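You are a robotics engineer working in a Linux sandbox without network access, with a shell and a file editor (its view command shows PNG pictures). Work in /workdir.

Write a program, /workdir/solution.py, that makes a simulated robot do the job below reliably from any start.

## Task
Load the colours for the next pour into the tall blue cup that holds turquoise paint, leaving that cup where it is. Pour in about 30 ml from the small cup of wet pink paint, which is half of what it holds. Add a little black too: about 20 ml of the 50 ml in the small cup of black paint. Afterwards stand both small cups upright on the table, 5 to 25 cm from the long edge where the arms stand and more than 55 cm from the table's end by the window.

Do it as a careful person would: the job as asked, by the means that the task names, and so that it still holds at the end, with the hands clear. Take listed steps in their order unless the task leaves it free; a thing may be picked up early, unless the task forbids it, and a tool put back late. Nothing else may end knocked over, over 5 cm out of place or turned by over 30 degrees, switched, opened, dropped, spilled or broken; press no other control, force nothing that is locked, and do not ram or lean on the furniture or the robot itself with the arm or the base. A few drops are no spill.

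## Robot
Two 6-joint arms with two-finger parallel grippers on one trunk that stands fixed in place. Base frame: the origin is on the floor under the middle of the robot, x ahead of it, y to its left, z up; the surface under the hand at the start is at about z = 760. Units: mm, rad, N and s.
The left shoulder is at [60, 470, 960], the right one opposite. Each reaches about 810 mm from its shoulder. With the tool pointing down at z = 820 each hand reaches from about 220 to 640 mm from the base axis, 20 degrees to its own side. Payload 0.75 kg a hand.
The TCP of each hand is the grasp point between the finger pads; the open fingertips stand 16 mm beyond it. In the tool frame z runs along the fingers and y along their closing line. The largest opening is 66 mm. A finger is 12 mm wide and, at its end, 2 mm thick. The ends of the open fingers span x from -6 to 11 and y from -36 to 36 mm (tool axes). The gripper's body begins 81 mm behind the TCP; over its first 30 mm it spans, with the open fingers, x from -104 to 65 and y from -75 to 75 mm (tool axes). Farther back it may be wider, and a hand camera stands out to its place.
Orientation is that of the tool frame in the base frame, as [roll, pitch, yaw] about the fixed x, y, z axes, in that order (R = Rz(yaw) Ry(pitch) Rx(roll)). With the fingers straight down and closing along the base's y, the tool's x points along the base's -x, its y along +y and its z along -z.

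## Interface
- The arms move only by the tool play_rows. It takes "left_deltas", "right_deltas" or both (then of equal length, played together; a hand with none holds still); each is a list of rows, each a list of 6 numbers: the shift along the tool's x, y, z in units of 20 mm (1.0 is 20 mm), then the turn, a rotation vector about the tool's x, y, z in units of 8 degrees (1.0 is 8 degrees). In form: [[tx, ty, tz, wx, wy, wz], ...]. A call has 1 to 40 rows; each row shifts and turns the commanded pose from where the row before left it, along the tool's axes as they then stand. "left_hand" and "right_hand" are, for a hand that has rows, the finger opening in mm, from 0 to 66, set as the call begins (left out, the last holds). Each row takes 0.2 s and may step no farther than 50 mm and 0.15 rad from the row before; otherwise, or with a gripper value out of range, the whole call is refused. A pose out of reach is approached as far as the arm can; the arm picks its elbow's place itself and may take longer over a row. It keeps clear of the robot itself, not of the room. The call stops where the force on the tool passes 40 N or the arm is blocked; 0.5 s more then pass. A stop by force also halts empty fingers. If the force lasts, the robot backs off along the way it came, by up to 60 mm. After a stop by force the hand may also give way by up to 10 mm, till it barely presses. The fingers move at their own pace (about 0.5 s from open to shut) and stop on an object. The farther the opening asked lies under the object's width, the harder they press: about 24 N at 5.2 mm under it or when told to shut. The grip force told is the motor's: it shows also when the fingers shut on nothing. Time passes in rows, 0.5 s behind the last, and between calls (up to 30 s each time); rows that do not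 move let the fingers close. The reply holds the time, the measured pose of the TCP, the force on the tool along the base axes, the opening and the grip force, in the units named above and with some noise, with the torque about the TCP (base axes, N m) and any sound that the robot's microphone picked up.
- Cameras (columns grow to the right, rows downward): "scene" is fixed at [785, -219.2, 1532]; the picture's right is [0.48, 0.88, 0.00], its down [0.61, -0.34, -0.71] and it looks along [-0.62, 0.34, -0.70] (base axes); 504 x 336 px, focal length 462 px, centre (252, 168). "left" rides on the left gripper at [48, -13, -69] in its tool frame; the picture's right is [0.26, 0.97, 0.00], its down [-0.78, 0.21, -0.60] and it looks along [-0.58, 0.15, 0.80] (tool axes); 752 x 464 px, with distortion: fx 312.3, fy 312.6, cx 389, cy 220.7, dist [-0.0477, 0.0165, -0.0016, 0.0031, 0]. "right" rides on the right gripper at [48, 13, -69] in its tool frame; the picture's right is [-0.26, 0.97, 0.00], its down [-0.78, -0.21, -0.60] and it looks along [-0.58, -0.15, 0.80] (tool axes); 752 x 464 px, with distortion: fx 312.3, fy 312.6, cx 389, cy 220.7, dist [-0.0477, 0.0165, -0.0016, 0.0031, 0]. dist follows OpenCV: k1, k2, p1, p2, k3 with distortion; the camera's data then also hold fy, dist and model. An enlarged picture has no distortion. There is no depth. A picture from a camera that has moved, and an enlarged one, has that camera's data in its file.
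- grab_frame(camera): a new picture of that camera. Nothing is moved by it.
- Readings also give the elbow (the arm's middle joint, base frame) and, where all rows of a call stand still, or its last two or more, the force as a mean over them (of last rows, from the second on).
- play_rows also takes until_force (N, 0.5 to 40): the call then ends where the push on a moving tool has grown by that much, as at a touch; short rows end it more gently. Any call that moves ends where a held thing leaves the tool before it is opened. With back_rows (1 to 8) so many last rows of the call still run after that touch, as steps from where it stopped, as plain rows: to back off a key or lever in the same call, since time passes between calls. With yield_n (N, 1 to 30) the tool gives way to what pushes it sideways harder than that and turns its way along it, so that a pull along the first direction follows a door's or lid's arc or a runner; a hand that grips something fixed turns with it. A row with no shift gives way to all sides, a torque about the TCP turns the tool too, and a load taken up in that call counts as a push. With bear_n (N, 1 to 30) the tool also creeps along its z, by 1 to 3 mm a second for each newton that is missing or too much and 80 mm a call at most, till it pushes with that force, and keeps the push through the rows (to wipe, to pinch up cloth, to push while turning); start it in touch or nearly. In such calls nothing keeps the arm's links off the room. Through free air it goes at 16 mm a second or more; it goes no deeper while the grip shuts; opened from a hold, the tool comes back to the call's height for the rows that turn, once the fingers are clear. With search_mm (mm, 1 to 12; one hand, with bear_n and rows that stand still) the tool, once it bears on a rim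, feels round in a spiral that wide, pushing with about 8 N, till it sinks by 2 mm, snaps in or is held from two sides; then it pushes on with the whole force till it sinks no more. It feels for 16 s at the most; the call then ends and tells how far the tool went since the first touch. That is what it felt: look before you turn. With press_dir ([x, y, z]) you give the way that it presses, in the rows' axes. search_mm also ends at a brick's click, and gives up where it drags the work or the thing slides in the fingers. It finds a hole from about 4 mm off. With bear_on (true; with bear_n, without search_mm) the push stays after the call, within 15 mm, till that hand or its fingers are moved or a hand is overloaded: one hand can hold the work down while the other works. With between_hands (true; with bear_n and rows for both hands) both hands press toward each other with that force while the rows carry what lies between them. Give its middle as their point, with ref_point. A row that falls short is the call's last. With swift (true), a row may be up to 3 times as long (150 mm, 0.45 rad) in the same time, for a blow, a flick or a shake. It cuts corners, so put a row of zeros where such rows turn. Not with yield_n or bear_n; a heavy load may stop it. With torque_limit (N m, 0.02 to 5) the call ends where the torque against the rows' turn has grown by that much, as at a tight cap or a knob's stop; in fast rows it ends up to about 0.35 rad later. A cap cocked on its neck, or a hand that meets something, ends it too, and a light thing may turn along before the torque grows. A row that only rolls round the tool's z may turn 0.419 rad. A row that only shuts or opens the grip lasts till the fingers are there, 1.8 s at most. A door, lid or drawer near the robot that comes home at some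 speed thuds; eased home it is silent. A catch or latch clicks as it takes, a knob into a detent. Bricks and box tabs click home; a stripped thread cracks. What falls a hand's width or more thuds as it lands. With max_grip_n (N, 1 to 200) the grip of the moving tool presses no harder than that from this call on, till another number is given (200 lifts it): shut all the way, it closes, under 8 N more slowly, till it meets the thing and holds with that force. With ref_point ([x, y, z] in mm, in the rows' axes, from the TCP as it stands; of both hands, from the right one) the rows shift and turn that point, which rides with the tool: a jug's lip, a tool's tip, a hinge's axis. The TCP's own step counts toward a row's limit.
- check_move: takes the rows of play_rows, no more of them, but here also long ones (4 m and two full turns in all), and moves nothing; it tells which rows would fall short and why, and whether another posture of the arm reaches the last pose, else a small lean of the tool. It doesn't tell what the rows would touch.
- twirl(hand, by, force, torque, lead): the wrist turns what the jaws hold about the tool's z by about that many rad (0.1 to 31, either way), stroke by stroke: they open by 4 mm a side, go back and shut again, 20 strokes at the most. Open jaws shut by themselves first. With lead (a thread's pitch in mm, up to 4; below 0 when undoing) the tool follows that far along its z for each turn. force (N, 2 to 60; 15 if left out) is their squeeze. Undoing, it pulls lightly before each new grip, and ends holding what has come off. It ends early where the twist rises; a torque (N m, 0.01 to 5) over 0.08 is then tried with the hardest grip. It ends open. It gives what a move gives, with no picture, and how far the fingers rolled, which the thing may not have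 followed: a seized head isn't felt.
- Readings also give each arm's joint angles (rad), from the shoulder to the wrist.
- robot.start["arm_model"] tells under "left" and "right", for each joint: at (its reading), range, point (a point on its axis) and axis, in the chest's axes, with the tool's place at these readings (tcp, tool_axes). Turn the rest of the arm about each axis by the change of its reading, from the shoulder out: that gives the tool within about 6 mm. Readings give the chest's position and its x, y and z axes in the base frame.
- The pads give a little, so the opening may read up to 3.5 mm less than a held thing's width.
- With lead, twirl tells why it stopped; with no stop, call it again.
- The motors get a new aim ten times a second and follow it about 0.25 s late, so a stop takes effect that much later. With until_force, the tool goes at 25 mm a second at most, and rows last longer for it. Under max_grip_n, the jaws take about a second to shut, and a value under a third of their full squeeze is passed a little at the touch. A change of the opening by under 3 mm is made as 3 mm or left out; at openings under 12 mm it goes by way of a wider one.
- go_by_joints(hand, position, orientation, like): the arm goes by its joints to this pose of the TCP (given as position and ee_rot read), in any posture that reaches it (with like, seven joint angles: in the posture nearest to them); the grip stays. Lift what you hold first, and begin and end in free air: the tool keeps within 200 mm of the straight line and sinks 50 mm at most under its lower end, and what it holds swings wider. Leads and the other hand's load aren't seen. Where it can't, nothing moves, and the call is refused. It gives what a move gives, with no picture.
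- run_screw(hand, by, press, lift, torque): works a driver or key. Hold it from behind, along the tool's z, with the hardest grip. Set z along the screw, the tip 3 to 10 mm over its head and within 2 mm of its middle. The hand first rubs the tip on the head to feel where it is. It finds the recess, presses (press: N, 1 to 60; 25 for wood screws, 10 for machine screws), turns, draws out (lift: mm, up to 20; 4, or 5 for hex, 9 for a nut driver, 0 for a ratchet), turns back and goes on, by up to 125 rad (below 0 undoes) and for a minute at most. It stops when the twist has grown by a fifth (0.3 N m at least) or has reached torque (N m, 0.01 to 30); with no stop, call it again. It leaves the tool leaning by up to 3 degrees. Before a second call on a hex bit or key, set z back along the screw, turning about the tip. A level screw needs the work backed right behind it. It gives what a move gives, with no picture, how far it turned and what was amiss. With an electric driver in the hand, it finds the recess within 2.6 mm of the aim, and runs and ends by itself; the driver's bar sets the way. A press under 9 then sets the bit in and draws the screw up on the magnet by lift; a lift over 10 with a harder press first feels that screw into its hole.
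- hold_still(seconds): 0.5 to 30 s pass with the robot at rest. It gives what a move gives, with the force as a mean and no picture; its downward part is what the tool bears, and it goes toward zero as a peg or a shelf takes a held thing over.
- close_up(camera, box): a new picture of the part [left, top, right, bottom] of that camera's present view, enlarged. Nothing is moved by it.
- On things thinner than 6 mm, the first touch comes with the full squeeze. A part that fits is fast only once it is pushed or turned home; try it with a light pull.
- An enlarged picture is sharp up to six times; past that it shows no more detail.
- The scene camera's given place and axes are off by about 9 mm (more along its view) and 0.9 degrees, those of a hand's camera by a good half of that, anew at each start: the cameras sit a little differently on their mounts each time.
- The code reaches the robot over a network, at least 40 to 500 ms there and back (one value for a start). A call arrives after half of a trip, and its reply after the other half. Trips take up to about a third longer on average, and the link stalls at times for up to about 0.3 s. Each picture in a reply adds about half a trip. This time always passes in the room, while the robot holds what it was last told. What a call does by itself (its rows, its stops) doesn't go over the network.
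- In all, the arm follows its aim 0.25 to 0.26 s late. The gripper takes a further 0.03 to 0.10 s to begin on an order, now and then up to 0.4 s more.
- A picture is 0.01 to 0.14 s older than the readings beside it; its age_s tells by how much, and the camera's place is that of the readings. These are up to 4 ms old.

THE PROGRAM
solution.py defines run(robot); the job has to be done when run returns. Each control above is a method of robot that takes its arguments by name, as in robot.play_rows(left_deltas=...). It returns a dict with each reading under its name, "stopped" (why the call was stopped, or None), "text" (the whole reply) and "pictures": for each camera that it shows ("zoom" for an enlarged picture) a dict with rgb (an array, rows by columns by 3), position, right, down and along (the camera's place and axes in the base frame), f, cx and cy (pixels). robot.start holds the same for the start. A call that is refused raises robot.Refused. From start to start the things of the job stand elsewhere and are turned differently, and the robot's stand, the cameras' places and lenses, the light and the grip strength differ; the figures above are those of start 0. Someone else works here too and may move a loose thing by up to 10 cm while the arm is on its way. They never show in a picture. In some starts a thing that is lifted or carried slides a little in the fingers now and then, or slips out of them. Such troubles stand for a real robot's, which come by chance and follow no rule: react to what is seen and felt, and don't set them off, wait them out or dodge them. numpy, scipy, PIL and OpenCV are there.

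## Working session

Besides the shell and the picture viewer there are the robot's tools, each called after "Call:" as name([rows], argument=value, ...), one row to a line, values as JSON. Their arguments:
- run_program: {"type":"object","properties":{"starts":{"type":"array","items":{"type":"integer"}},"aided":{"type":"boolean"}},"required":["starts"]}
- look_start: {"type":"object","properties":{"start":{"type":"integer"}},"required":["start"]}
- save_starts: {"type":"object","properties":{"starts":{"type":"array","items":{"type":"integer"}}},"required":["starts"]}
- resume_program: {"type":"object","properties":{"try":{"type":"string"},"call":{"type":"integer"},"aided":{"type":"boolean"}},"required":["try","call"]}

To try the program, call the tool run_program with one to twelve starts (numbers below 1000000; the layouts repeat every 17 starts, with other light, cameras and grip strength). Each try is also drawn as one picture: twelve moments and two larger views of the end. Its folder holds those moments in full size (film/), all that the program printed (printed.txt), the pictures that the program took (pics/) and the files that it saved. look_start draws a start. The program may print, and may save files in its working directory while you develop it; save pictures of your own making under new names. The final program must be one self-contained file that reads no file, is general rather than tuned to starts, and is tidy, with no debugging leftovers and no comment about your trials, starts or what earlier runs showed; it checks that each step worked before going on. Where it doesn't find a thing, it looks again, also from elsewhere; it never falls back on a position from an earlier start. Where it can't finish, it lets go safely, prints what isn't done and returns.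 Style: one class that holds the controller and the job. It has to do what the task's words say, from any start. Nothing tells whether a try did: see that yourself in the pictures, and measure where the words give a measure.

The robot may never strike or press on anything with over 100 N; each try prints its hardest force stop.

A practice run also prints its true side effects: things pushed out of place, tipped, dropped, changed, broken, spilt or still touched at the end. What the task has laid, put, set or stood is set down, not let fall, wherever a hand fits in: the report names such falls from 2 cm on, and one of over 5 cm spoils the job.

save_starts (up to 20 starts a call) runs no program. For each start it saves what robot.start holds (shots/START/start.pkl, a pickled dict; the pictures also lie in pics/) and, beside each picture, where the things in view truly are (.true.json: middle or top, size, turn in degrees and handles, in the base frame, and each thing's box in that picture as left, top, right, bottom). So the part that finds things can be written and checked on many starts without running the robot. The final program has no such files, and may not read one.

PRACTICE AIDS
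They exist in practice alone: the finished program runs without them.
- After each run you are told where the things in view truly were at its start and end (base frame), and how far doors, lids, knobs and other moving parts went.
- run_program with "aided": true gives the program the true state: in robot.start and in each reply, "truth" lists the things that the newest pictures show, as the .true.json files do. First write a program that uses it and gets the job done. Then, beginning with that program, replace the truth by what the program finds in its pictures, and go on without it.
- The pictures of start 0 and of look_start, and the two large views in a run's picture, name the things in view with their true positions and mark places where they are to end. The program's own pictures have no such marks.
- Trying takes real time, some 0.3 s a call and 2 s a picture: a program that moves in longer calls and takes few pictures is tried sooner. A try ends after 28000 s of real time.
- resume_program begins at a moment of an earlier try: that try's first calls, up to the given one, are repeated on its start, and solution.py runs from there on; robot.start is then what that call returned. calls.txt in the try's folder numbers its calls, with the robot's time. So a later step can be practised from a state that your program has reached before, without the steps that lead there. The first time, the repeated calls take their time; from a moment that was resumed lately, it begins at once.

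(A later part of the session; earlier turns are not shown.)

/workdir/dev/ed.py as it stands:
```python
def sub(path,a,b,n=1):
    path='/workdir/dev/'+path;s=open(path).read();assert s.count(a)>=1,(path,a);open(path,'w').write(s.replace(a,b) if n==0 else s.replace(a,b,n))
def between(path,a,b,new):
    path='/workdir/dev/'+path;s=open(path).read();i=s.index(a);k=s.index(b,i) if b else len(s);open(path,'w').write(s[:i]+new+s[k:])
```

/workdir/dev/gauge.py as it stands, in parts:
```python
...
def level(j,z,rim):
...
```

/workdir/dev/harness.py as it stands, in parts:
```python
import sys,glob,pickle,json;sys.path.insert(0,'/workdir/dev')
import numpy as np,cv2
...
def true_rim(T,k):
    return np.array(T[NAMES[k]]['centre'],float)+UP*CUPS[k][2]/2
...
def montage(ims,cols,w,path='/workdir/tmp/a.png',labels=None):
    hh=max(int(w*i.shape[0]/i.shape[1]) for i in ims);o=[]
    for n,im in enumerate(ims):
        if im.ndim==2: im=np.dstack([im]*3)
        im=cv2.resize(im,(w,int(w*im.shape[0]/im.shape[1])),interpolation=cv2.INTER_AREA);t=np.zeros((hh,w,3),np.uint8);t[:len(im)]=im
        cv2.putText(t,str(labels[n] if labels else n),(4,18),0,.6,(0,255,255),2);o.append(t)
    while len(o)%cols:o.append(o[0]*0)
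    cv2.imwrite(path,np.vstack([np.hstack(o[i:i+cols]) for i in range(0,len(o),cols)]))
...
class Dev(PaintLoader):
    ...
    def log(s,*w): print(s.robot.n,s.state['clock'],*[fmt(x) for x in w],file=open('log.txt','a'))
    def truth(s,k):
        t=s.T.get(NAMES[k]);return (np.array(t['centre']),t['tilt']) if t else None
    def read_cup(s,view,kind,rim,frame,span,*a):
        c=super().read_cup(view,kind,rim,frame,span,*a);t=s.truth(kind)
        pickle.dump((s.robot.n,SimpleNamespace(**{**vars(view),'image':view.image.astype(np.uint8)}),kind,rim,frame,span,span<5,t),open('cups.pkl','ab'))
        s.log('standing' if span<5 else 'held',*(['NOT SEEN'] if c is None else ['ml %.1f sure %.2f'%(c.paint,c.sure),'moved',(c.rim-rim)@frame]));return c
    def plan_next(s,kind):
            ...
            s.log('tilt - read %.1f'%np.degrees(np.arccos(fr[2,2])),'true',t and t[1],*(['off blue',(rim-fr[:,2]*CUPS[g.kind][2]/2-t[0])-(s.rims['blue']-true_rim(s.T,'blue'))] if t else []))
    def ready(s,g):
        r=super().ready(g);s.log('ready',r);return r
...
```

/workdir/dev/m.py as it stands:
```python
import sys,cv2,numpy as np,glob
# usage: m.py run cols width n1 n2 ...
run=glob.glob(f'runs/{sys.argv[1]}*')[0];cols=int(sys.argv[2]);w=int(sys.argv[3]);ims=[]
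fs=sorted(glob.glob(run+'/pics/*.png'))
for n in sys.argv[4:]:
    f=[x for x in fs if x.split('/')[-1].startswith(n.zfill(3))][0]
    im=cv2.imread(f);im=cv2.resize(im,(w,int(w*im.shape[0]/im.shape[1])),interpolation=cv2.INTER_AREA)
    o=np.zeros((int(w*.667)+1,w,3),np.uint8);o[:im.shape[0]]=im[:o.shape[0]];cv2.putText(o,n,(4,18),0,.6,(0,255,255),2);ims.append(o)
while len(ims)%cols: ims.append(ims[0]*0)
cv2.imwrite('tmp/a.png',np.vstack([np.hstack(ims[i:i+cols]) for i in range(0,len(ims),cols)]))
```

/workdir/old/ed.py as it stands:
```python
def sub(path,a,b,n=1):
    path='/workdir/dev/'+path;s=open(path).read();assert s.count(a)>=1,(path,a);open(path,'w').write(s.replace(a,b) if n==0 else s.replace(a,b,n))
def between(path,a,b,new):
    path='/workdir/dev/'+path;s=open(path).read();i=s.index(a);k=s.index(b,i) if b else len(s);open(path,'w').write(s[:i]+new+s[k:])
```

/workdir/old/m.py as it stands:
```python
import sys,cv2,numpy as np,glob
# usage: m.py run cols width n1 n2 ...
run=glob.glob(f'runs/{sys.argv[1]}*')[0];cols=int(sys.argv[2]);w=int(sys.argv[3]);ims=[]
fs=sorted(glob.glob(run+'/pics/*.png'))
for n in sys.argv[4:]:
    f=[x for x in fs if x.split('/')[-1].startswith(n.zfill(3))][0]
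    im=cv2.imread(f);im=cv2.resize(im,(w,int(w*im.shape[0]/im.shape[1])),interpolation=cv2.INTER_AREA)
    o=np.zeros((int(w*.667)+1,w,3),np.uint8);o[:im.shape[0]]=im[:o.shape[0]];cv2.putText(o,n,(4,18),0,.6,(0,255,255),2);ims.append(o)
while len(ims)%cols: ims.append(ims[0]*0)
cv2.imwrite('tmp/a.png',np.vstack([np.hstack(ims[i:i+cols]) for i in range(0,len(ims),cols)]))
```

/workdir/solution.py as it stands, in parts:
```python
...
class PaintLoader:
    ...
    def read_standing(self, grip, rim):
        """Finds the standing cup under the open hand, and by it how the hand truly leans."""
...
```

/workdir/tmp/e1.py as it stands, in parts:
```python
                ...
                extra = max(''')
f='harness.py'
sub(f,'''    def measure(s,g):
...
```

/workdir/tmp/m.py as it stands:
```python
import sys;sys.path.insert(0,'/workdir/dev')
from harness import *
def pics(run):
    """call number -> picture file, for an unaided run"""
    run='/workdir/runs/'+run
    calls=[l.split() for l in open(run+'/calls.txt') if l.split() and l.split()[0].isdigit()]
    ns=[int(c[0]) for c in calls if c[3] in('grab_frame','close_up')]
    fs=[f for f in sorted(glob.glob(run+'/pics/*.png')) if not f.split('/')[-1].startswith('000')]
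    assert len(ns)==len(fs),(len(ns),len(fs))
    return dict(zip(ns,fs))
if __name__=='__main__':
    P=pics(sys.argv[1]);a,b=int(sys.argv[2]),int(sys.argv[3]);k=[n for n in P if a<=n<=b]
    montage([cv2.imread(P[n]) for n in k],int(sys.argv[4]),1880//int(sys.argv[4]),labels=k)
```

View /workdir/tmp/a.png

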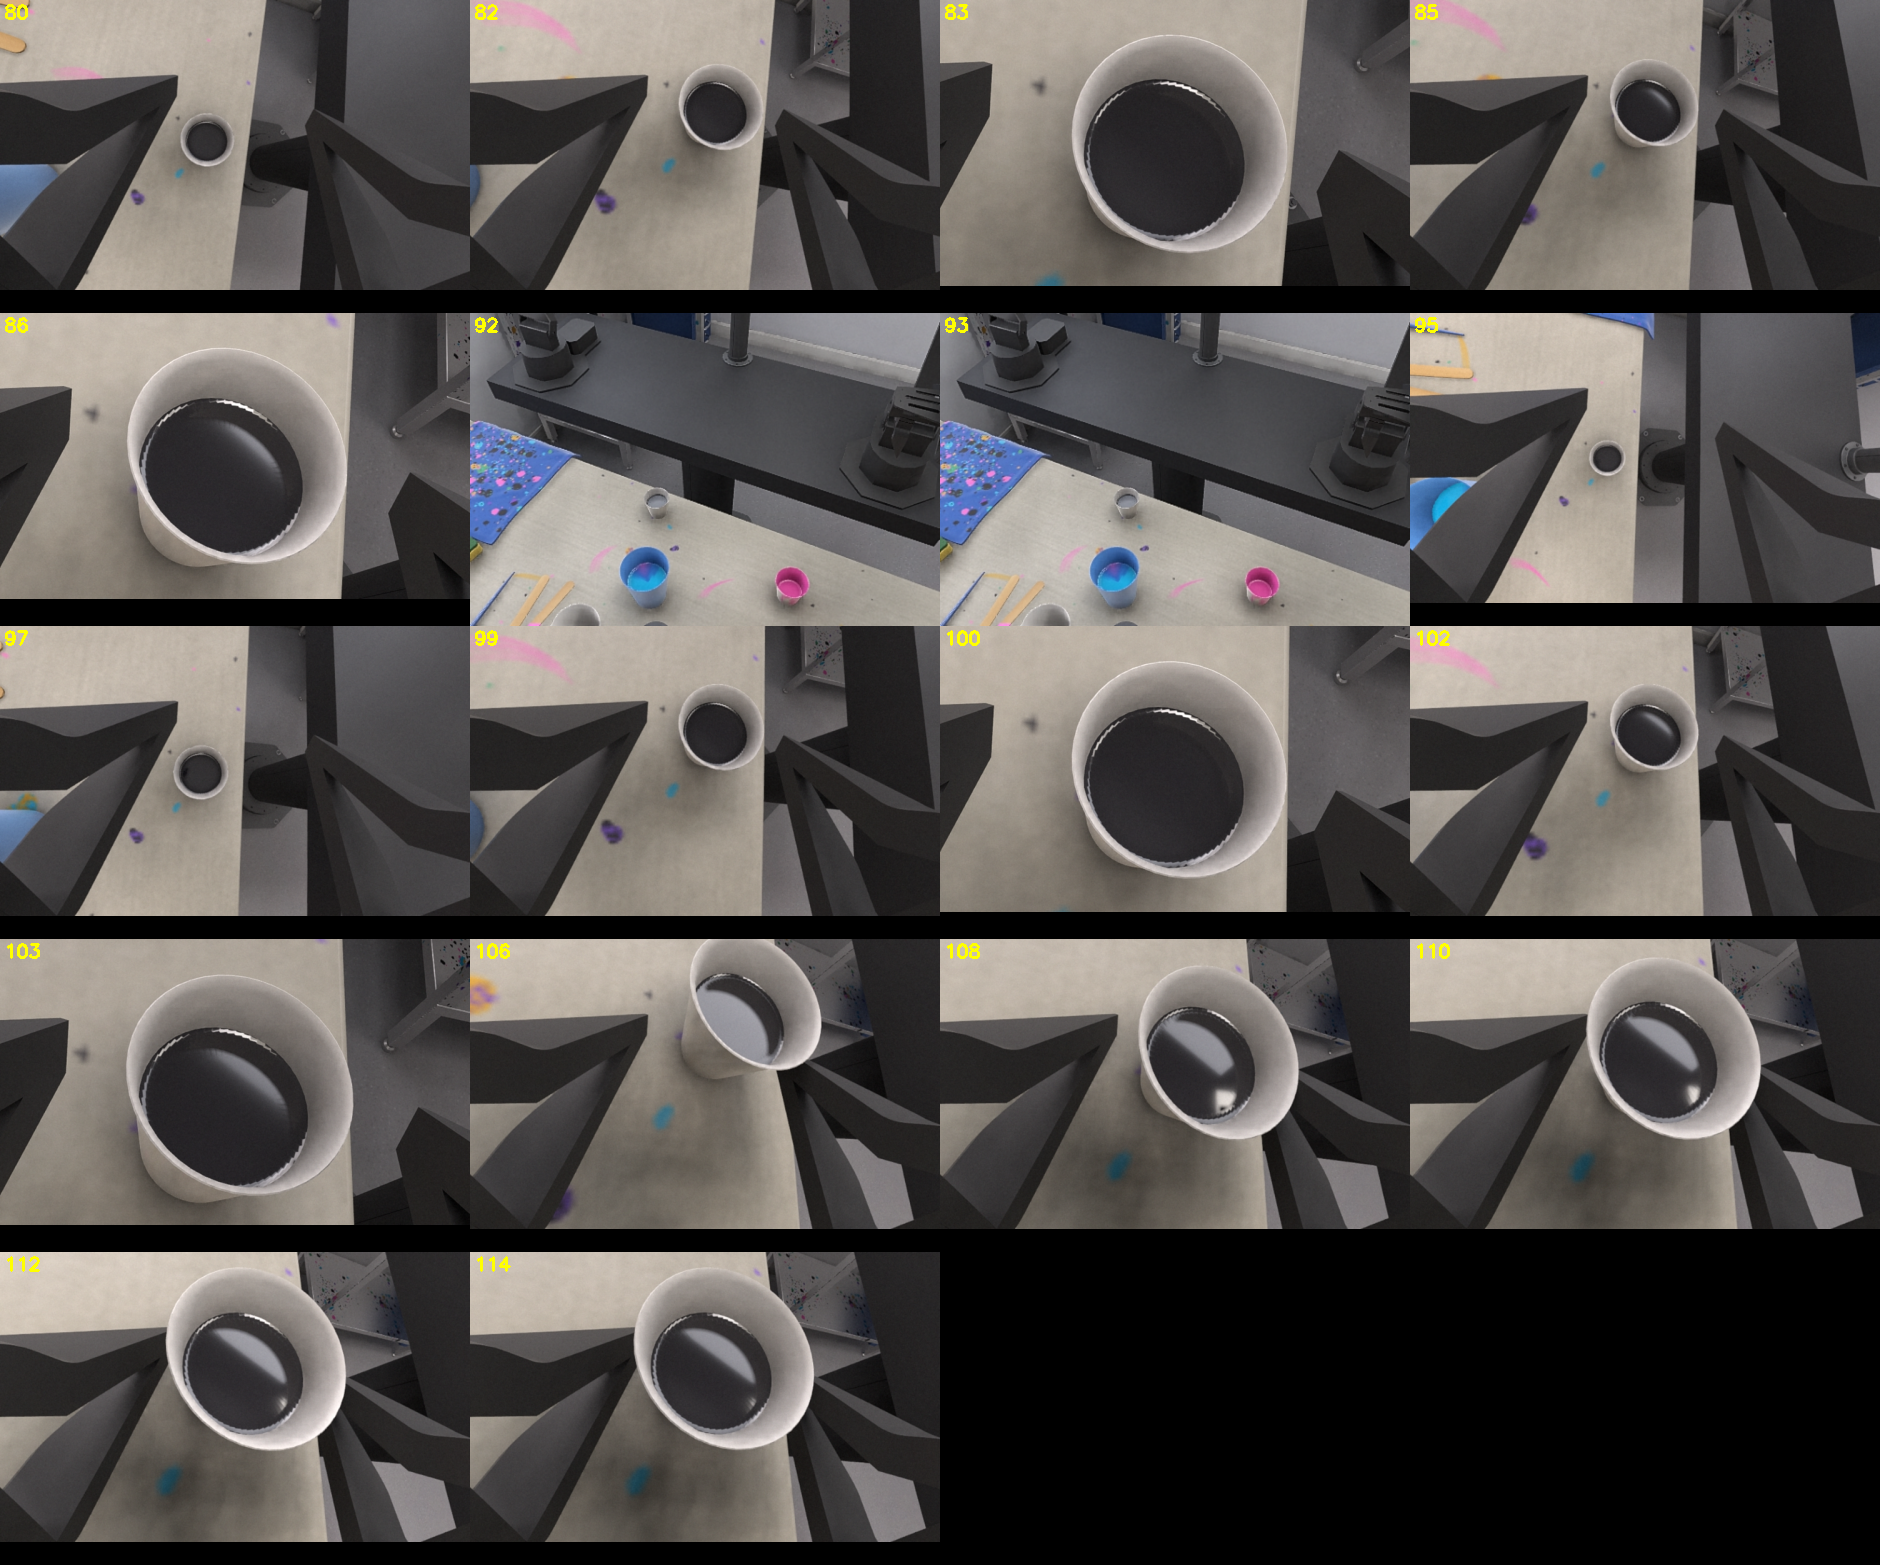

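```bash
cd /workdir; python3 - <<'E'
import sys;sys.path.insert(0,'/workdir/dev')
from ed import sub
sub('harness.py',"    def ready(s,g):","""    def read_standing(s,g,rim):
        r=super().read_standing(g,rim);s.log('level',np.degrees(Rotation.from_matrix(s.level[g.hand]).as_rotvec()),'mount',s.mount[g.hand],s.mount_sure[g.hand],'err',*([r-true_rim(s.T,g.kind)] if s.truth(g.kind) else []));return r
    def ready(s,g):""")
sub('harness.py',"'moved',(c.rim-rim)@frame]","'moved',(c.rim-rim)@frame,'lean %.1f'%np.degrees(np.arccos(c.axis[2]))]")
E
printf "import sys;sys.path.insert(0,'/workdir/dev')\nimport harness,core\ndef run(robot):\n    harness.Dev(robot).work()\n" > solution.py
```

```text
(no output)
```

Call:
run_program(starts=[56,51,52,58], aided=true)

```text
start 56: the program ran to its end; ended at 287 s after 152 calls; force stops 1, the hardest at 40 N; side effects: none; picture: runs/021_start56/film.png
truly, at the start (base frame, mm): used cup with dried pink paint middle [418.0, 341.0, 790.0], turned 66.0 degrees; blue rinsing cup middle [514.0, 98.0, 815.0], turned 29.0 degrees; small paint cup middle [331.0, 18.0, 788.0], turned -178.0 degrees; black paint bottle nozzle cap middle [643.0, 200.0, 978.0], turned -105.0 degrees
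truly, at the end (base frame, mm): used cup with dried pink paint middle [404.0, 348.0, 790.0], turned 69.0 degrees; blue rinsing cup middle [514.0, 98.0, 815.0], turned 29.0 degrees; small paint cup middle [331.0, 18.0, 788.0], turned -178.0 degrees; microfibre cloth middle [401.0, -431.0, 762.0], its own corners [[245.0, -262.0, 740.0], [246.0, -585.0, 737.0], [556.0, -593.0, 763.0], [558.0, -270.0, 765.0]], 100% lying open
The pink cup holds 42 of its 59 ml.
The pink cup holds 31 of its 59 ml.
Trouble: the black cup isn't seen standing upright.
Trouble: the black cup isn't seen standing upright.
Trouble: the left hand didn't get there: stopped in row 4 (left hand): the force on the tool passed its limit at 40 N (the readings are from after the stop); the commanded pose is now the measured one.
Trouble: the black cup isn't seen standing upright.
Poured 29 ml of pink paint.
Poured 0 ml of black paint.
Not done: it should be about 20 ml.

start 51: the program ran to its end; ended at 355 s after 152 calls; force stops 0; side effects: none; picture: runs/021_start51/film.png
truly, at the start (base frame, mm): used cup with dried pink paint middle [337.0, 358.0, 790.0], turned -115.0 degrees; blue rinsing cup middle [447.0, 109.0, 815.0], turned 21.0 degrees; table front edge top [405.0, 500.0, 760.0], turned -90.0 degrees; small paint cup middle [337.0, -91.0, 788.0], turned -13.0 degrees; black paint bottle nozzle cap middle [627.0, 200.0, 978.0], turned -105.0 degrees; black paint bottle middle [627.0, 200.0, 864.0], turned -105.0 degrees
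truly, at the end (base frame, mm): used cup with dried pink paint middle [382.0, 368.0, 790.0], turned -139.0 degrees; blue rinsing cup middle [447.0, 109.0, 815.0], turned 21.0 degrees; table front edge top [405.0, 500.0, 760.0], turned -90.0 degrees; small paint cup middle [418.0, 502.0, 788.0], turned -17.0 degrees; microfibre cloth middle [401.0, -431.0, 762.0], its own corners [[245.0, -262.0, 740.0], [246.0, -585.0, 737.0], [556.0, -593.0, 763.0], [558.0, -270.0, 765.0]], 100% lying open
The pink cup holds 46 of its 59 ml.
The pink cup holds 30 of its 59 ml.
The black cup holds 41 of its 49 ml.
The black cup holds 31 of its 49 ml.
The black cup holds 26 of its 49 ml.
Poured 29 ml of pink paint.
Poured 23 ml of black paint.

start 52: the program ran to its end; ended at 753 s after 310 calls; force stops 0; side effects: none; picture: runs/021_start52/film.png
truly, at the start (base frame, mm): used cup with dried pink paint middle [377.0, 145.0, 790.0], turned 150.0 degrees; blue rinsing cup middle [505.0, 43.0, 815.0], turned -48.0 degrees; table front edge top [405.0, 400.0, 760.0], turned -90.0 degrees; small paint cup middle [399.0, -89.0, 788.0], turned 147.0 degrees; black paint bottle nozzle cap middle [674.0, 100.0, 978.0], turned -105.0 degrees
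truly, at the end (base frame, mm): used cup with dried pink paint middle [420.0, 174.0, 790.0], turned 102.0 degrees; blue rinsing cup middle [505.0, 43.0, 815.0], turned -48.0 degrees; table front edge top [405.0, 400.0, 760.0], turned -90.0 degrees; small paint cup middle [401.0, -41.0, 788.0], turned 152.0 degrees; microfibre cloth middle [401.0, -531.0, 762.0], its own corners [[245.0, -362.0, 740.0], [245.0, -685.0, 737.0], [556.0, -693.0, 763.0], [558.0, -370.0, 765.0]], 100% lying open
The pink cup holds 54 of its 60 ml.
The pink cup holds 38 of its 60 ml.
Trouble: the pink paint didn't run as it should.
The pink cup holds 37 of its 60 ml.
The pink cup holds 34 of its 60 ml.
The pink cup holds 33 of its 60 ml.
Trouble: the pink cup has slid too far in the fingers.
The pink cup holds 34 of its 60 ml.
The pink cup holds 34 of its 60 ml.
The pink cup holds 33 of its 60 ml.
The pink cup holds 33 of its 60 ml.
The pink cup holds 30 of its 60 ml.
The black cup holds 34 of its 47 ml.
The black cup holds 27 of its 47 ml.
Poured 30 ml of pink paint.
Poured 20 ml of black paint.

start 58: the program ran to its end; ended at 341 s after 144 calls; force stops 0; side effects: none; picture: runs/021_start58/film.png
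truly, at the start (base frame, mm): used cup with dried pink paint middle [425.0, 310.0, 790.0], turned -137.0 degrees; blue rinsing cup middle [500.0, 118.0, 815.0], turned -133.0 degrees; table front edge top [405.0, 500.0, 760.0], turned -90.0 degrees; small paint cup middle [301.0, -34.0, 788.0], turned 169.0 degrees; black paint bottle nozzle cap middle [700.0, 280.0, 978.0], turned -105.0 degrees; black paint bottle middle [700.0, 280.0, 864.0], turned -105.0 degrees
truly, at the end (base frame, mm): used cup with dried pink paint middle [421.0, 307.0, 790.0], turned -130.0 degrees; blue rinsing cup middle [500.0, 118.0, 815.0], turned -133.0 degrees; table front edge top [405.0, 500.0, 760.0], turned -90.0 degrees; small paint cup middle [385.0, 437.0, 788.0], turned -170.0 degrees; microfibre cloth middle [401.0, -431.0, 762.0], its own corners [[245.0, -262.0, 740.0], [246.0, -585.0, 737.0], [556.0, -593.0, 763.0], [558.0, -270.0, 765.0]], 100% lying open
The pink cup holds 43 of its 59 ml.
The pink cup holds 31 of its 59 ml.
The black cup holds 36 of its 48 ml.
The black cup holds 30 of its 48 ml.
The black cup holds 28 of its 48 ml.
Poured 28 ml of pink paint.
Poured 21 ml of black paint.
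```

```bash
cd /workdir; cp old/core_020.py solution.py; grep -vE "scene" runs/021_start56/log.txt | cut -c1-190; echo; grep -vE "scene" runs/021_start52/log.txt | cut -c1-150 | head -130
```

```text
15 23.7 plan pink True left 1 1.01 [25. 20. 30.]
18 31.0 high pink 0.97 [ 2.8 -1.6  0. ]
20 33.5 low pink 0.97 [ 0.6 -8.2  0. ]
23 36.5 standing ml 57.5 sure 0.91 moved [ 0.07  0.01 -0.4 ] lean 1.8
23 36.5 standing ml 57.5 sure 0.95 moved [-0.19 -0.15 -0.22] lean 2.1
23 36.5 level [-1.6   1.33  0.  ] mount [-3.4  0.3 -0. ] 0.99 err [-3.9 -7.4  1.6]
29 46.2 shift [ -0.3 -13.8   0.2]
32 51.4 held ml 59.3 sure 0.95 moved [ 0.9 -4.2 -1.6] lean 1.5
36 59.1 blue [-8.9  3.9  0. ] err [-8.6 -9.4  0.2]
36 59.1 shift [-10.7 -11.4   0.2]
38 61.8 held ml 59.1 sure 0.92 moved [-0.53 -0.04  0.18] lean 1.6
40 65.7 blue None
40 65.7 ready True
43 72.6 tilt - read 52.3 true 54 off blue [ 7.8  6.1 -3.7]
46 87.3 held ml 41.4 sure 0.86 moved [-0.1   0.27 -0.03] lean 0.7
48 97.2 held ml 41.6 sure 0.98 moved [0.53 0.17 0.07] lean 1.0
51 102.2 blue None
51 102.2 ready True
54 108.7 tilt - read 58.4 true 60 off blue [ 7.8  7.  -4.4]
57 123.9 held ml 30.6 sure 0.86 moved [-0.41 -0.46  0.31] lean 0.9
59 133.7 held ml 30.4 sure 0.98 moved [ 0.4   0.49 -0.19] lean 0.9
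63 142.5 held ml 30.7 sure 0.98 moved [ 0.07 -0.36 -0.71] lean 1.3
70 153.8 standing ml 30.2 sure 0.98 moved [ 0.01  0.06 -0.18] lean 1.1
70 153.8 standing ml 30.3 sure 0.98 moved [ 0.04 -0.13  0.2 ] lean 1.3
70 153.8 level [-2.2  0.2 -0. ] mount [-3.4  0.3 -0. ] 0.99 err [-2.4 -7.9  1.9]
75 164.1 plan black True left 1 0.76 [-95. -70. -30.]
77 168.8 high black 1.05 [24. 12.  0.]
79 171.7 low black 1.05 [18. 12.  0.]
82 175.1 standing ml 44.9 sure 0.81 moved [-0.14  0.18 -0.85] lean 4.1
82 175.1 standing ml 41.0 sure 0.73 moved [-0.32 -0.21 -0.62] lean 6.3
82 175.1 level [ 5.7 -2.7  0. ] mount [-3.4  0.3 -0. ] 0.99 err [ 0.7  6.7 -8.7]
85 179.1 standing ml 35.7 sure 0.64 moved [ 3.3 -0.1 -5.6] lean 6.6
85 179.1 standing ml 37.2 sure 0.61 moved [ 1.9  2.  -3.5] lean 11.1
85 179.1 level [  1.1 -12.8   0.6] mount [-3.4  0.3 -0. ] 0.99 err [  8.   -1.1 -16.7]
88 183.0 standing ml 33.3 sure 0.50 moved [  0.6  -3.8 -11.1] lean 5.0
88 183.0 standing ml 37.0 sure 0.55 moved [-0.84 -0.97 -1.49] lean 8.3
88 183.0 level [ 7.7 -7.7 -0.2] mount [-3.4  0.3 -0. ] 0.99 err [ -3.6   6.1 -23.9]
91 186.6 standing ml 22.3 sure 0.53 moved [-0.39  0.02 -0.25] lean 12.4
98 198.7 plan black True left 1 0.77 [-100.  -70.  -30.]
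100 202.9 high black 1.05 [28. 16.  0.]
102 205.7 low black 1.04 [22. 16.  0.]
105 209.2 standing ml 44.6 sure 0.79 moved [-0.05  0.04 -0.55] lean 4.2
105 209.2 standing ml 41.2 sure 0.75 moved [ 0.01 -0.22 -1.41] lean 6.1
105 209.2 level [ 5.  -3.5  0. ] mount [-3.4  0.3 -0. ] 0.99 err [ 1.5  5.9 -9.9]
108 212.9 standing ml 32.2 sure 0.63 moved [-0.54  0.99  1.03] lean 8.1
108 212.9 standing ml 25.9 sure 0.61 moved [-2.3  2.1  2.9] lean 13.1
115 225.8 plan black True left 1 0.77 [-100.  -70.  -30.]
117 230.0 high black 1.05 [30. 16.  0.]
119 232.8 low black 1.05 [22. 16.  0.]
122 236.3 standing ml 45.0 sure 0.84 moved [ 0.   -0.18 -0.6 ] lean 3.6
122 236.3 standing ml 41.8 sure 0.76 moved [-0.02 -0.16 -1.15] lean 5.3
122 236.3 level [ 4.4 -3.1  0. ] mount [-3.4  0.3 -0. ] 0.99 err [ 1.1  5.2 -9.1]
125 240.0 standing ml 35.5 sure 0.64 moved [ 1.4  -0.17 -0.2 ] lean 3.9
125 240.0 standing ml 30.5 sure 0.62 moved [-3.4  2.4  3.8] lean 10.4
125 240.0 level [  9.3 -12.3   0.2] mount [-3.4  0.3 -0. ] 0.99 err [ 7.2  9.4 -8.7]
137 260.5 plan black True left 1 0.77 [-100.  -70.  -30.]
139 264.7 high black 1.05 [30. 14.  0.]
141 267.6 low black 1.05 [22. 16.  0.]
144 271.0 standing ml 44.8 sure 0.81 moved [-0.13 -0.06 -0.58] lean 3.9
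144 271.0 standing ml 40.6 sure 0.76 moved [-0.47 -0.03 -0.3 ] lean 6.4
144 271.0 level [ 5.4 -3.4  0. ] mount [-3.4  0.3 -0. ] 0.99 err [ 1.4  6.6 -8.7]
147 274.6 standing ml 31.8 sure 0.64 moved [ 0.55  0.35 -0.96] lean 8.2
147 274.6 standing ml 26.2 sure 0.61 moved [-2.2  1.9  2.7] lean 12.8
152 287.2 final [990.7 137.1] [651.3  62.7]

15 22.7 plan pink True left 1 1.00 [35.  0. 45.]
18 29.1 high pink 0.96 [ -6.1 -17.1   0. ]
20 31.6 low pink 0.96 [ -8.2 -12.6   0. ]
23 34.6 standing ml 58.0 sure 0.97 moved [ 0.02 -0.15  0.14] lean 2.9
23 34.6 standing ml 57.8 sure 0.97 moved [-0.23  0.46 -0.31] lean 3.6
23 34.6 level [1.5 3.2 0. ] mount [-3.6 -4.9 10.1] 0.93 err [-2.7 -4.9  2.5]
26 37.8 standing ml 57.7 sure 0.94 moved [-0.06  0.01 -0.16] lean 0.7
26 37.8 standing ml 57.7 sure 0.95 moved [-0.01  0.09 -0.13] lean 0.9
26 37.8 level [2.  3.9 0. ] mount [-3.6 -4.9 10.1] 0.93 err [-3.5 -4.4  2.1]
31 46.2 shift [-14.6  -6.2   0.8]
34 51.4 held ml 59.7 sure 0.94 moved [ 0.16  1.32 -0.96] lean 1.9
38 58.5 blue [-3.3  4.1  0. ] err [-8.2 -0.8  0.8]
38 58.5 shift [-19.3  -3.4   0.8]
40 61.6 held ml 59.2 sure 0.96 moved [-1.42  0.29  0.6 ] lean 0.9
42 65.5 blue [0.59 0.33 0.  ] err [-7.7 -0.5  0.8]
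42 65.5 ready True
45 72.0 tilt - read 52.1 true 48 off blue [ 6.8 -2.7 -2. ]
48 86.6 held ml 53.7 sure 0.78 moved [-0.85  0.26  0.53] lean 1.2
50 96.4 held ml 54.0 sure 0.87 moved [-0.3   0.01 -0.03] lean 0.7
53 101.1 blue [ 0.09 -0.05  0.  ] err [-7.6 -0.5  0.8]
53 101.1 ready True
56 109.0 tilt - read 64.1 true 57 off blue [ 4.8 -2.  -2.4]
59 124.3 held ml 37.9 sure 0.83 moved [0.15 0.14 0.15] lean 0.3
61 134.2 held ml 38.1 sure 0.93 moved [-0.59 -0.33  0.31] lean 1.1
66 142.8 held ml 36.7 sure 0.79 moved [-2.1 -0.   0.8] lean 3.1
73 153.9 standing ml 36.6 sure 0.97 moved [-0.54 -0.59  0.37] lean 1.4
73 153.9 standing ml 36.5 sure 0.97 moved [0.43 0.21 0.41] lean 1.7
73 153.9 level [2.4 2.2 0. ] mount [-3.6 -4.9 10.1] 0.93 err [-2.3 -4.8  2.4]
80 165.9 plan pink True left 1 1.00 [-100. -100.  -30.]
82 169.7 high pink 0.96 [0.6 5.  0. ]
84 172.3 low pink 0.95 [2.9 2.9 0. ]
87 175.3 standing ml 36.0 sure 0.97 moved [0.24 0.05 0.72] lean 2.1
87 175.3 standing ml 35.9 sure 0.97 moved [ 0.06  0.31 -0.19] lean 2.4
87 175.3 level [-0.4 -2.3  0. ] mount [-3.6 -4.9 10.1] 0.93 err [-1.11 -1.   -0.19]
92 183.7 shift [-13.3  -7.3  -0. ]
95 188.9 held ml 37.1 sure 0.98 moved [-0.2  2.8 -1.7] lean 0.7
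99 195.9 blue [5.6 8.9 0. ] err [ 0.8  2.8 -0.8]
99 195.9 shift [-9.1  0.2 -0. ]
101 198.5 held ml 37.0 sure 0.98 moved [-0.5  0.5  6.8] lean 0.7
103 203.3 blue None
103 203.3 ready True
106 208.7 tilt - read 52.4 true 52 off blue [-2.8 -6.3  0.8]
109 223.3 held ml 36.5 sure 0.94 moved [ 0.09 -0.08  0.32] lean 1.5
111 233.1 held ml 36.4 sure 0.98 moved [-0.09  0.02 -0.16] lean 1.5
114 238.3 blue None
114 238.3 ready True
117 244.0 tilt - read 56.1 true 54 off blue [-1.9 -6.   1.3]
120 258.9 held ml 37.5 sure 0.74 moved [ 0.52 -0.2   0.71] lean 2.2
122 268.6 held ml 34.2 sure 0.80 moved [ 0.53  0.08 -0.03] lean 2.3
124 280.4 held ml 34.0 sure 0.79 moved [-0.51  0.26  0.15] lean 2.5
127 285.4 blue None
127 285.4 ready True
130 291.3 tilt - read 58.3 true 56 off blue [-2.2 -6.9  0.7]
133 306.3 held ml 35.5 sure 0.70 moved [-0.1 -0.4  3.3] lean 3.6
135 316.2 held ml 32.5 sure 0.81 moved [-0.01 -0.2  -0.15] lean 3.4
137 328.2 held ml 32.5 sure 0.78 moved [ 0.15 -0.02  0.25] lean 3.7
142 337.3 held ml 32.1 sure 0.80 moved [-0.18 -0.33 -0.19] lean 3.0
149 349.5 standing ml 34.0 sure 0.90 moved [0.13 0.24 0.76] lean 0.5
149 349.5 standing ml 34.0 sure 0.85 moved [ 0.04  0.07 -0.04] lean 0.5
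149 349.5 level [-0.6 -2.8  0. ] mount [-3.6 -4.9 10.1] 0.93 err [-0.86 -1.4  -0.52]
156 361.1 plan pink True left 1 1.00 [40.  0. 45.]
158 365.1 high pink 0.96 [  7.2 -12.7   0. ]
160 367.6 low pink 0.95 [ 0.6 -8.2  0. ]
163 370.4 standing ml 33.9 sure 0.99 moved [-0.22 -0.29  0.35] lean 2.8
163 370.4 standing ml 33.7 sure 0.99 moved [-0.09  0.43 -0.35] lean 3.2
163 370.4 level [1.7 2.7 0. ] mount [-3.  -5.1 10.3] 0.96 err [-2.  -4.5  2.9]
168 378.6 shift [-12.1  -5.3   1.5]
171 383.6 held ml 35.3 sure 0.98 moved [ 0.49  0.67 -0.87] lean 1.4
175 391.5 blue [-5.   3.3  0. ] err [-5.2 -0.9  1.5]
175 391.5 shift [-15.4  -3.4   1.5]
177 394.2 held ml 34.9 sure 0.99 moved [ 0.1  -0.98  0.26] lean 1.4
179 399.3 blue [-0.97  1.29  0.  ] err [-6.2  0.3  1.5]
179 399.3 ready True
182 404.6 tilt - read 52.1 true 49 off blue [ 4.4 -3.1 -2.1]
185 419.3 held ml 34.3 sure 0.91 moved [1.26 1.09 1.17] lean 1.0
187 429.2 held ml 34.3 sure 0.97 moved [-0.06  0.11  0.04] lean 0.8
190 434.5 blue [0.01 0.42 0.  ] err [-6.2  0.8  1.5]
190 434.5 ready True
193 439.8 tilt - read 54.5 true 52 off blue [ 5.1 -3.2 -3.5]
196 454.5 held ml 34.4 sure 0.91 moved [-0.09 -0.38 -0.08] lean 0.8
198 464.2 held ml 34.4 sure 0.97 moved [-0.23  0.45 -0.18] lean 0.7
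201 469.4 blue [-0.31 -0.41  0.  ] err [-6.5  0.3  1.5]
201 469.4 ready True
204 475.1 tilt - read 57.0 true 54 off blue [ 2.6 -5.6 -5.4]
207 489.9 held ml 33.2 sure 0.75 moved [0.1 0.5 4.4] lean 2.1
209 499.7 held ml 33.5 sure 0.79 moved [ 0.24 -0.24  0.17] lean 0.3
212 504.8 blue None
212 504.8 ready True
215 510.6 tilt - read 59.0 true 56 off blue [ 5.8 -2.7 -3.8]
218 525.7 held ml 33.9 sure 0.81 moved [-0.26  0.28 -0.07] lean 1.6
220 535.4 held ml 32.6 sure 0.89 moved [-0.03 -0.43 -0.  ] lean 0.6
222 547.3 held ml 32.4 sure 0.91 moved [-0.01  0.06 -0.15] lean 0.7
225 552.4 blue None
225 552.4 ready True
228 558.2 tilt - read 60.9 true 58 off blue [ 5.4 -2.7 -4.1]
231 573.2 held ml 31.5 sure 0.76 moved [-0.17 -0.08  0.07] lean 1.4
233 583.1 held ml 30.0 sure 0.89 moved [ 0.39 -0.02 -0.12] lean 0.5
235 595.1 held ml 29.8 sure 0.88 moved [-0.32 -0.05  0.08] lean 0.5
239 602.4 held ml 30.0 sure 0.87 moved [-0.11 -0.12 -0.69] lean 0.7
246 614.3 standing ml 24.8 sure 0.89 moved [-0.09 -0.    0.01] lean 2.2
246 614.3 standing ml 24.7 sure 0.88 moved [0.26 0.27 0.1 ] lean 2.5
246 614.3 level [3.4 1.  0.1] mount [-3.  -5.1 10.3] 0.96 err [-2.7 -4.4  3. ]
251 623.3 plan black True left 1 0.67 [-40.  10.  30.]
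253 625.6 high black 1.02 [  4. -10.   0.]
255 628.3 low black 1.02 [ 4. -8.  0.]
258 631.4 standing ml 45.0 sure 0.96 moved [ 0.19 -0.04 -0.31] lean 5.4
258 631.4 standing ml 44.4 sure 0.92 moved [-0.23  0.51 -1.  ] lean 6.1
258 631.4 level [ 6.1 -0.7  0. ] mount [-3.  -5.1 10.3] 0.96 err [-2.5 -2.   1.7]
263 639.4 shift [-11.8  -9.6   1.8]
266 645.0 held ml 46.5 sure 0.88 moved [ 0.6  2.1 -0.8] lean 3.8
270 652.6 blue [ 6.1 10.4  0. ] err [3.2 4.5 1.8]
270 652.6 shift [-7.2  2.4  1.8]
272 655.2 held ml 47.2 sure 0.88 moved [-2.4  0.2  0.9] lean 2.1
274 658.8 blue [-4.5 -0.5  0. ] err [-1.3  4.   1.8]
274 658.8 ready True
277 665.2 tilt - read 49.3 true 50 off blue [ 0.6 -7.1 -3.4]
280 679.6 held ml 33.7 sure 0.98 moved [-0.34  0.21 -0.15] lean 1.4
282 689.0 held ml 33.6 sure 0.98 moved [-0.06  0.07 -0.52] lean 1.5
285 693.1 blue [-0.84  1.39  0.  ] err [-2.2  5.4  1.8]
285 693.1 ready True
288 699.0 tilt - read 53.3 true 54 off blue [ 1.7 -8.3 -3.9]
291 713.5 held ml 26.8 sure 0.97 moved [ 0.17 -0.08  0.33] lean 1.7
293 723.0 held ml 26.9 sure 0.97 moved [ 0.04 -0.01  0.07] lean 1.8
297 729.2 held ml 26.9 sure 0.96 moved [ 0.1   0.03 -0.32] lean 1.9
304 740.4 standing ml 29.5 sure 0.78 moved [ 0.03  0.11 -0.44] lean 4.5
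304 740.4 standing ml 24.3 sure 0.81 moved [ 0.09 -0.3   1.03] lean 1.4
304 740.4 level [ 4.7 -0.9  0. ] mount [-3.  -5.1 10.3] 0.96 err [-2.5 -2.7  3.5]
310 752.6 final [892.5 148.2] [679.2 129.8]
```

```bash
cd /workdir; for s in 58 52; do awk '$4=="hold_still"||$4=="grab_frame"{printf "%s:%s:%s ", $1,$2,substr($4,1,1)} $1>95{exit}' runs/020_start$s/calls.txt; echo; echo; done
```

```text
3:5.2:g 5:7.9:g 7:11.2:g 10:19.8:g 12:22.3:g 14:25.4:g 15:27.4:g 18:32.4:g 20:35.2:g 22:38.4:g 26:44.6:g 28:47.0:g 31:52.7:g 33:56.8:g 35:60.0:g 37:62.8:g 39:66.8:g 41:73.3:h 43:87.8:h 44:88.1:g 45:97.5:h 46:97.8:g 47:98.7:g 48:99.4:g 50:102.4:g 52:105.2:g 54:109.5:g 56:116.0:h 58:130.9:h 59:131.2:g 60:140.7:h 61:141.0:g 62:152.6:h 63:152.8:g 64:153.9:g 65:154.5:g 67:157.6:g 69:160.3:g 71:165.0:g 73:171.1:h 75:186.0:h 76:186.3:g 77:195.9:h 78:196.2:g 79:207.8:h 80:208.0:g 81:221.6:h 82:221.9:g 83:222.9:g 86:230.1:g 92:242.6:g 

3:4.1:g 5:6.4:g 7:9.5:g 10:17.2:g 12:19.6:g 14:22.5:g 15:24.6:g 18:29.1:g 20:31.6:g 22:34.6:g 25:37.6:g 29:43.4:g 31:45.6:g 34:50.7:g 36:54.7:g 38:58.2:g 40:60.7:g 42:64.9:g 44:71.3:h 46:85.8:h 47:86.0:g 48:95.7:h 49:95.9:g 50:96.9:g 52:100.5:g 54:107.0:h 56:121.7:h 57:121.9:g 58:131.9:h 59:132.1:g 60:133.3:g 62:137.4:g 64:143.3:h 66:158.1:h 67:158.3:g 68:168.0:h 69:168.1:g 70:179.7:h 71:179.9:g 72:181.0:g 75:187.2:g 81:199.2:g 87:208.4:g 89:210.8:g 91:213.7:g 93:217.1:g 96:220.5:g 
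```

```bash
cd /workdir; cat > tmp/m2.py <<'E'
import sys;sys.path.insert(0,'/workdir/dev');sys.path.insert(0,'/workdir/tmp')
from m import *
ims=[];lab=[]
for run,ns in (('020_start58',(37,44,46,59,61,63,69,76,78,80,82,86)),('020_start52',(40,47,49,57,59,67,69,71,75))):
    P=pics(run)
    for n in ns:
        im=cv2.imread(P[n]);ims.append(im[0:420,200:640]);lab.append(f'{run[-2:]} {n}')
montage(ims,6,315,labels=lab)
E
python3 tmp/m2.py
```

```text
(no output)
```

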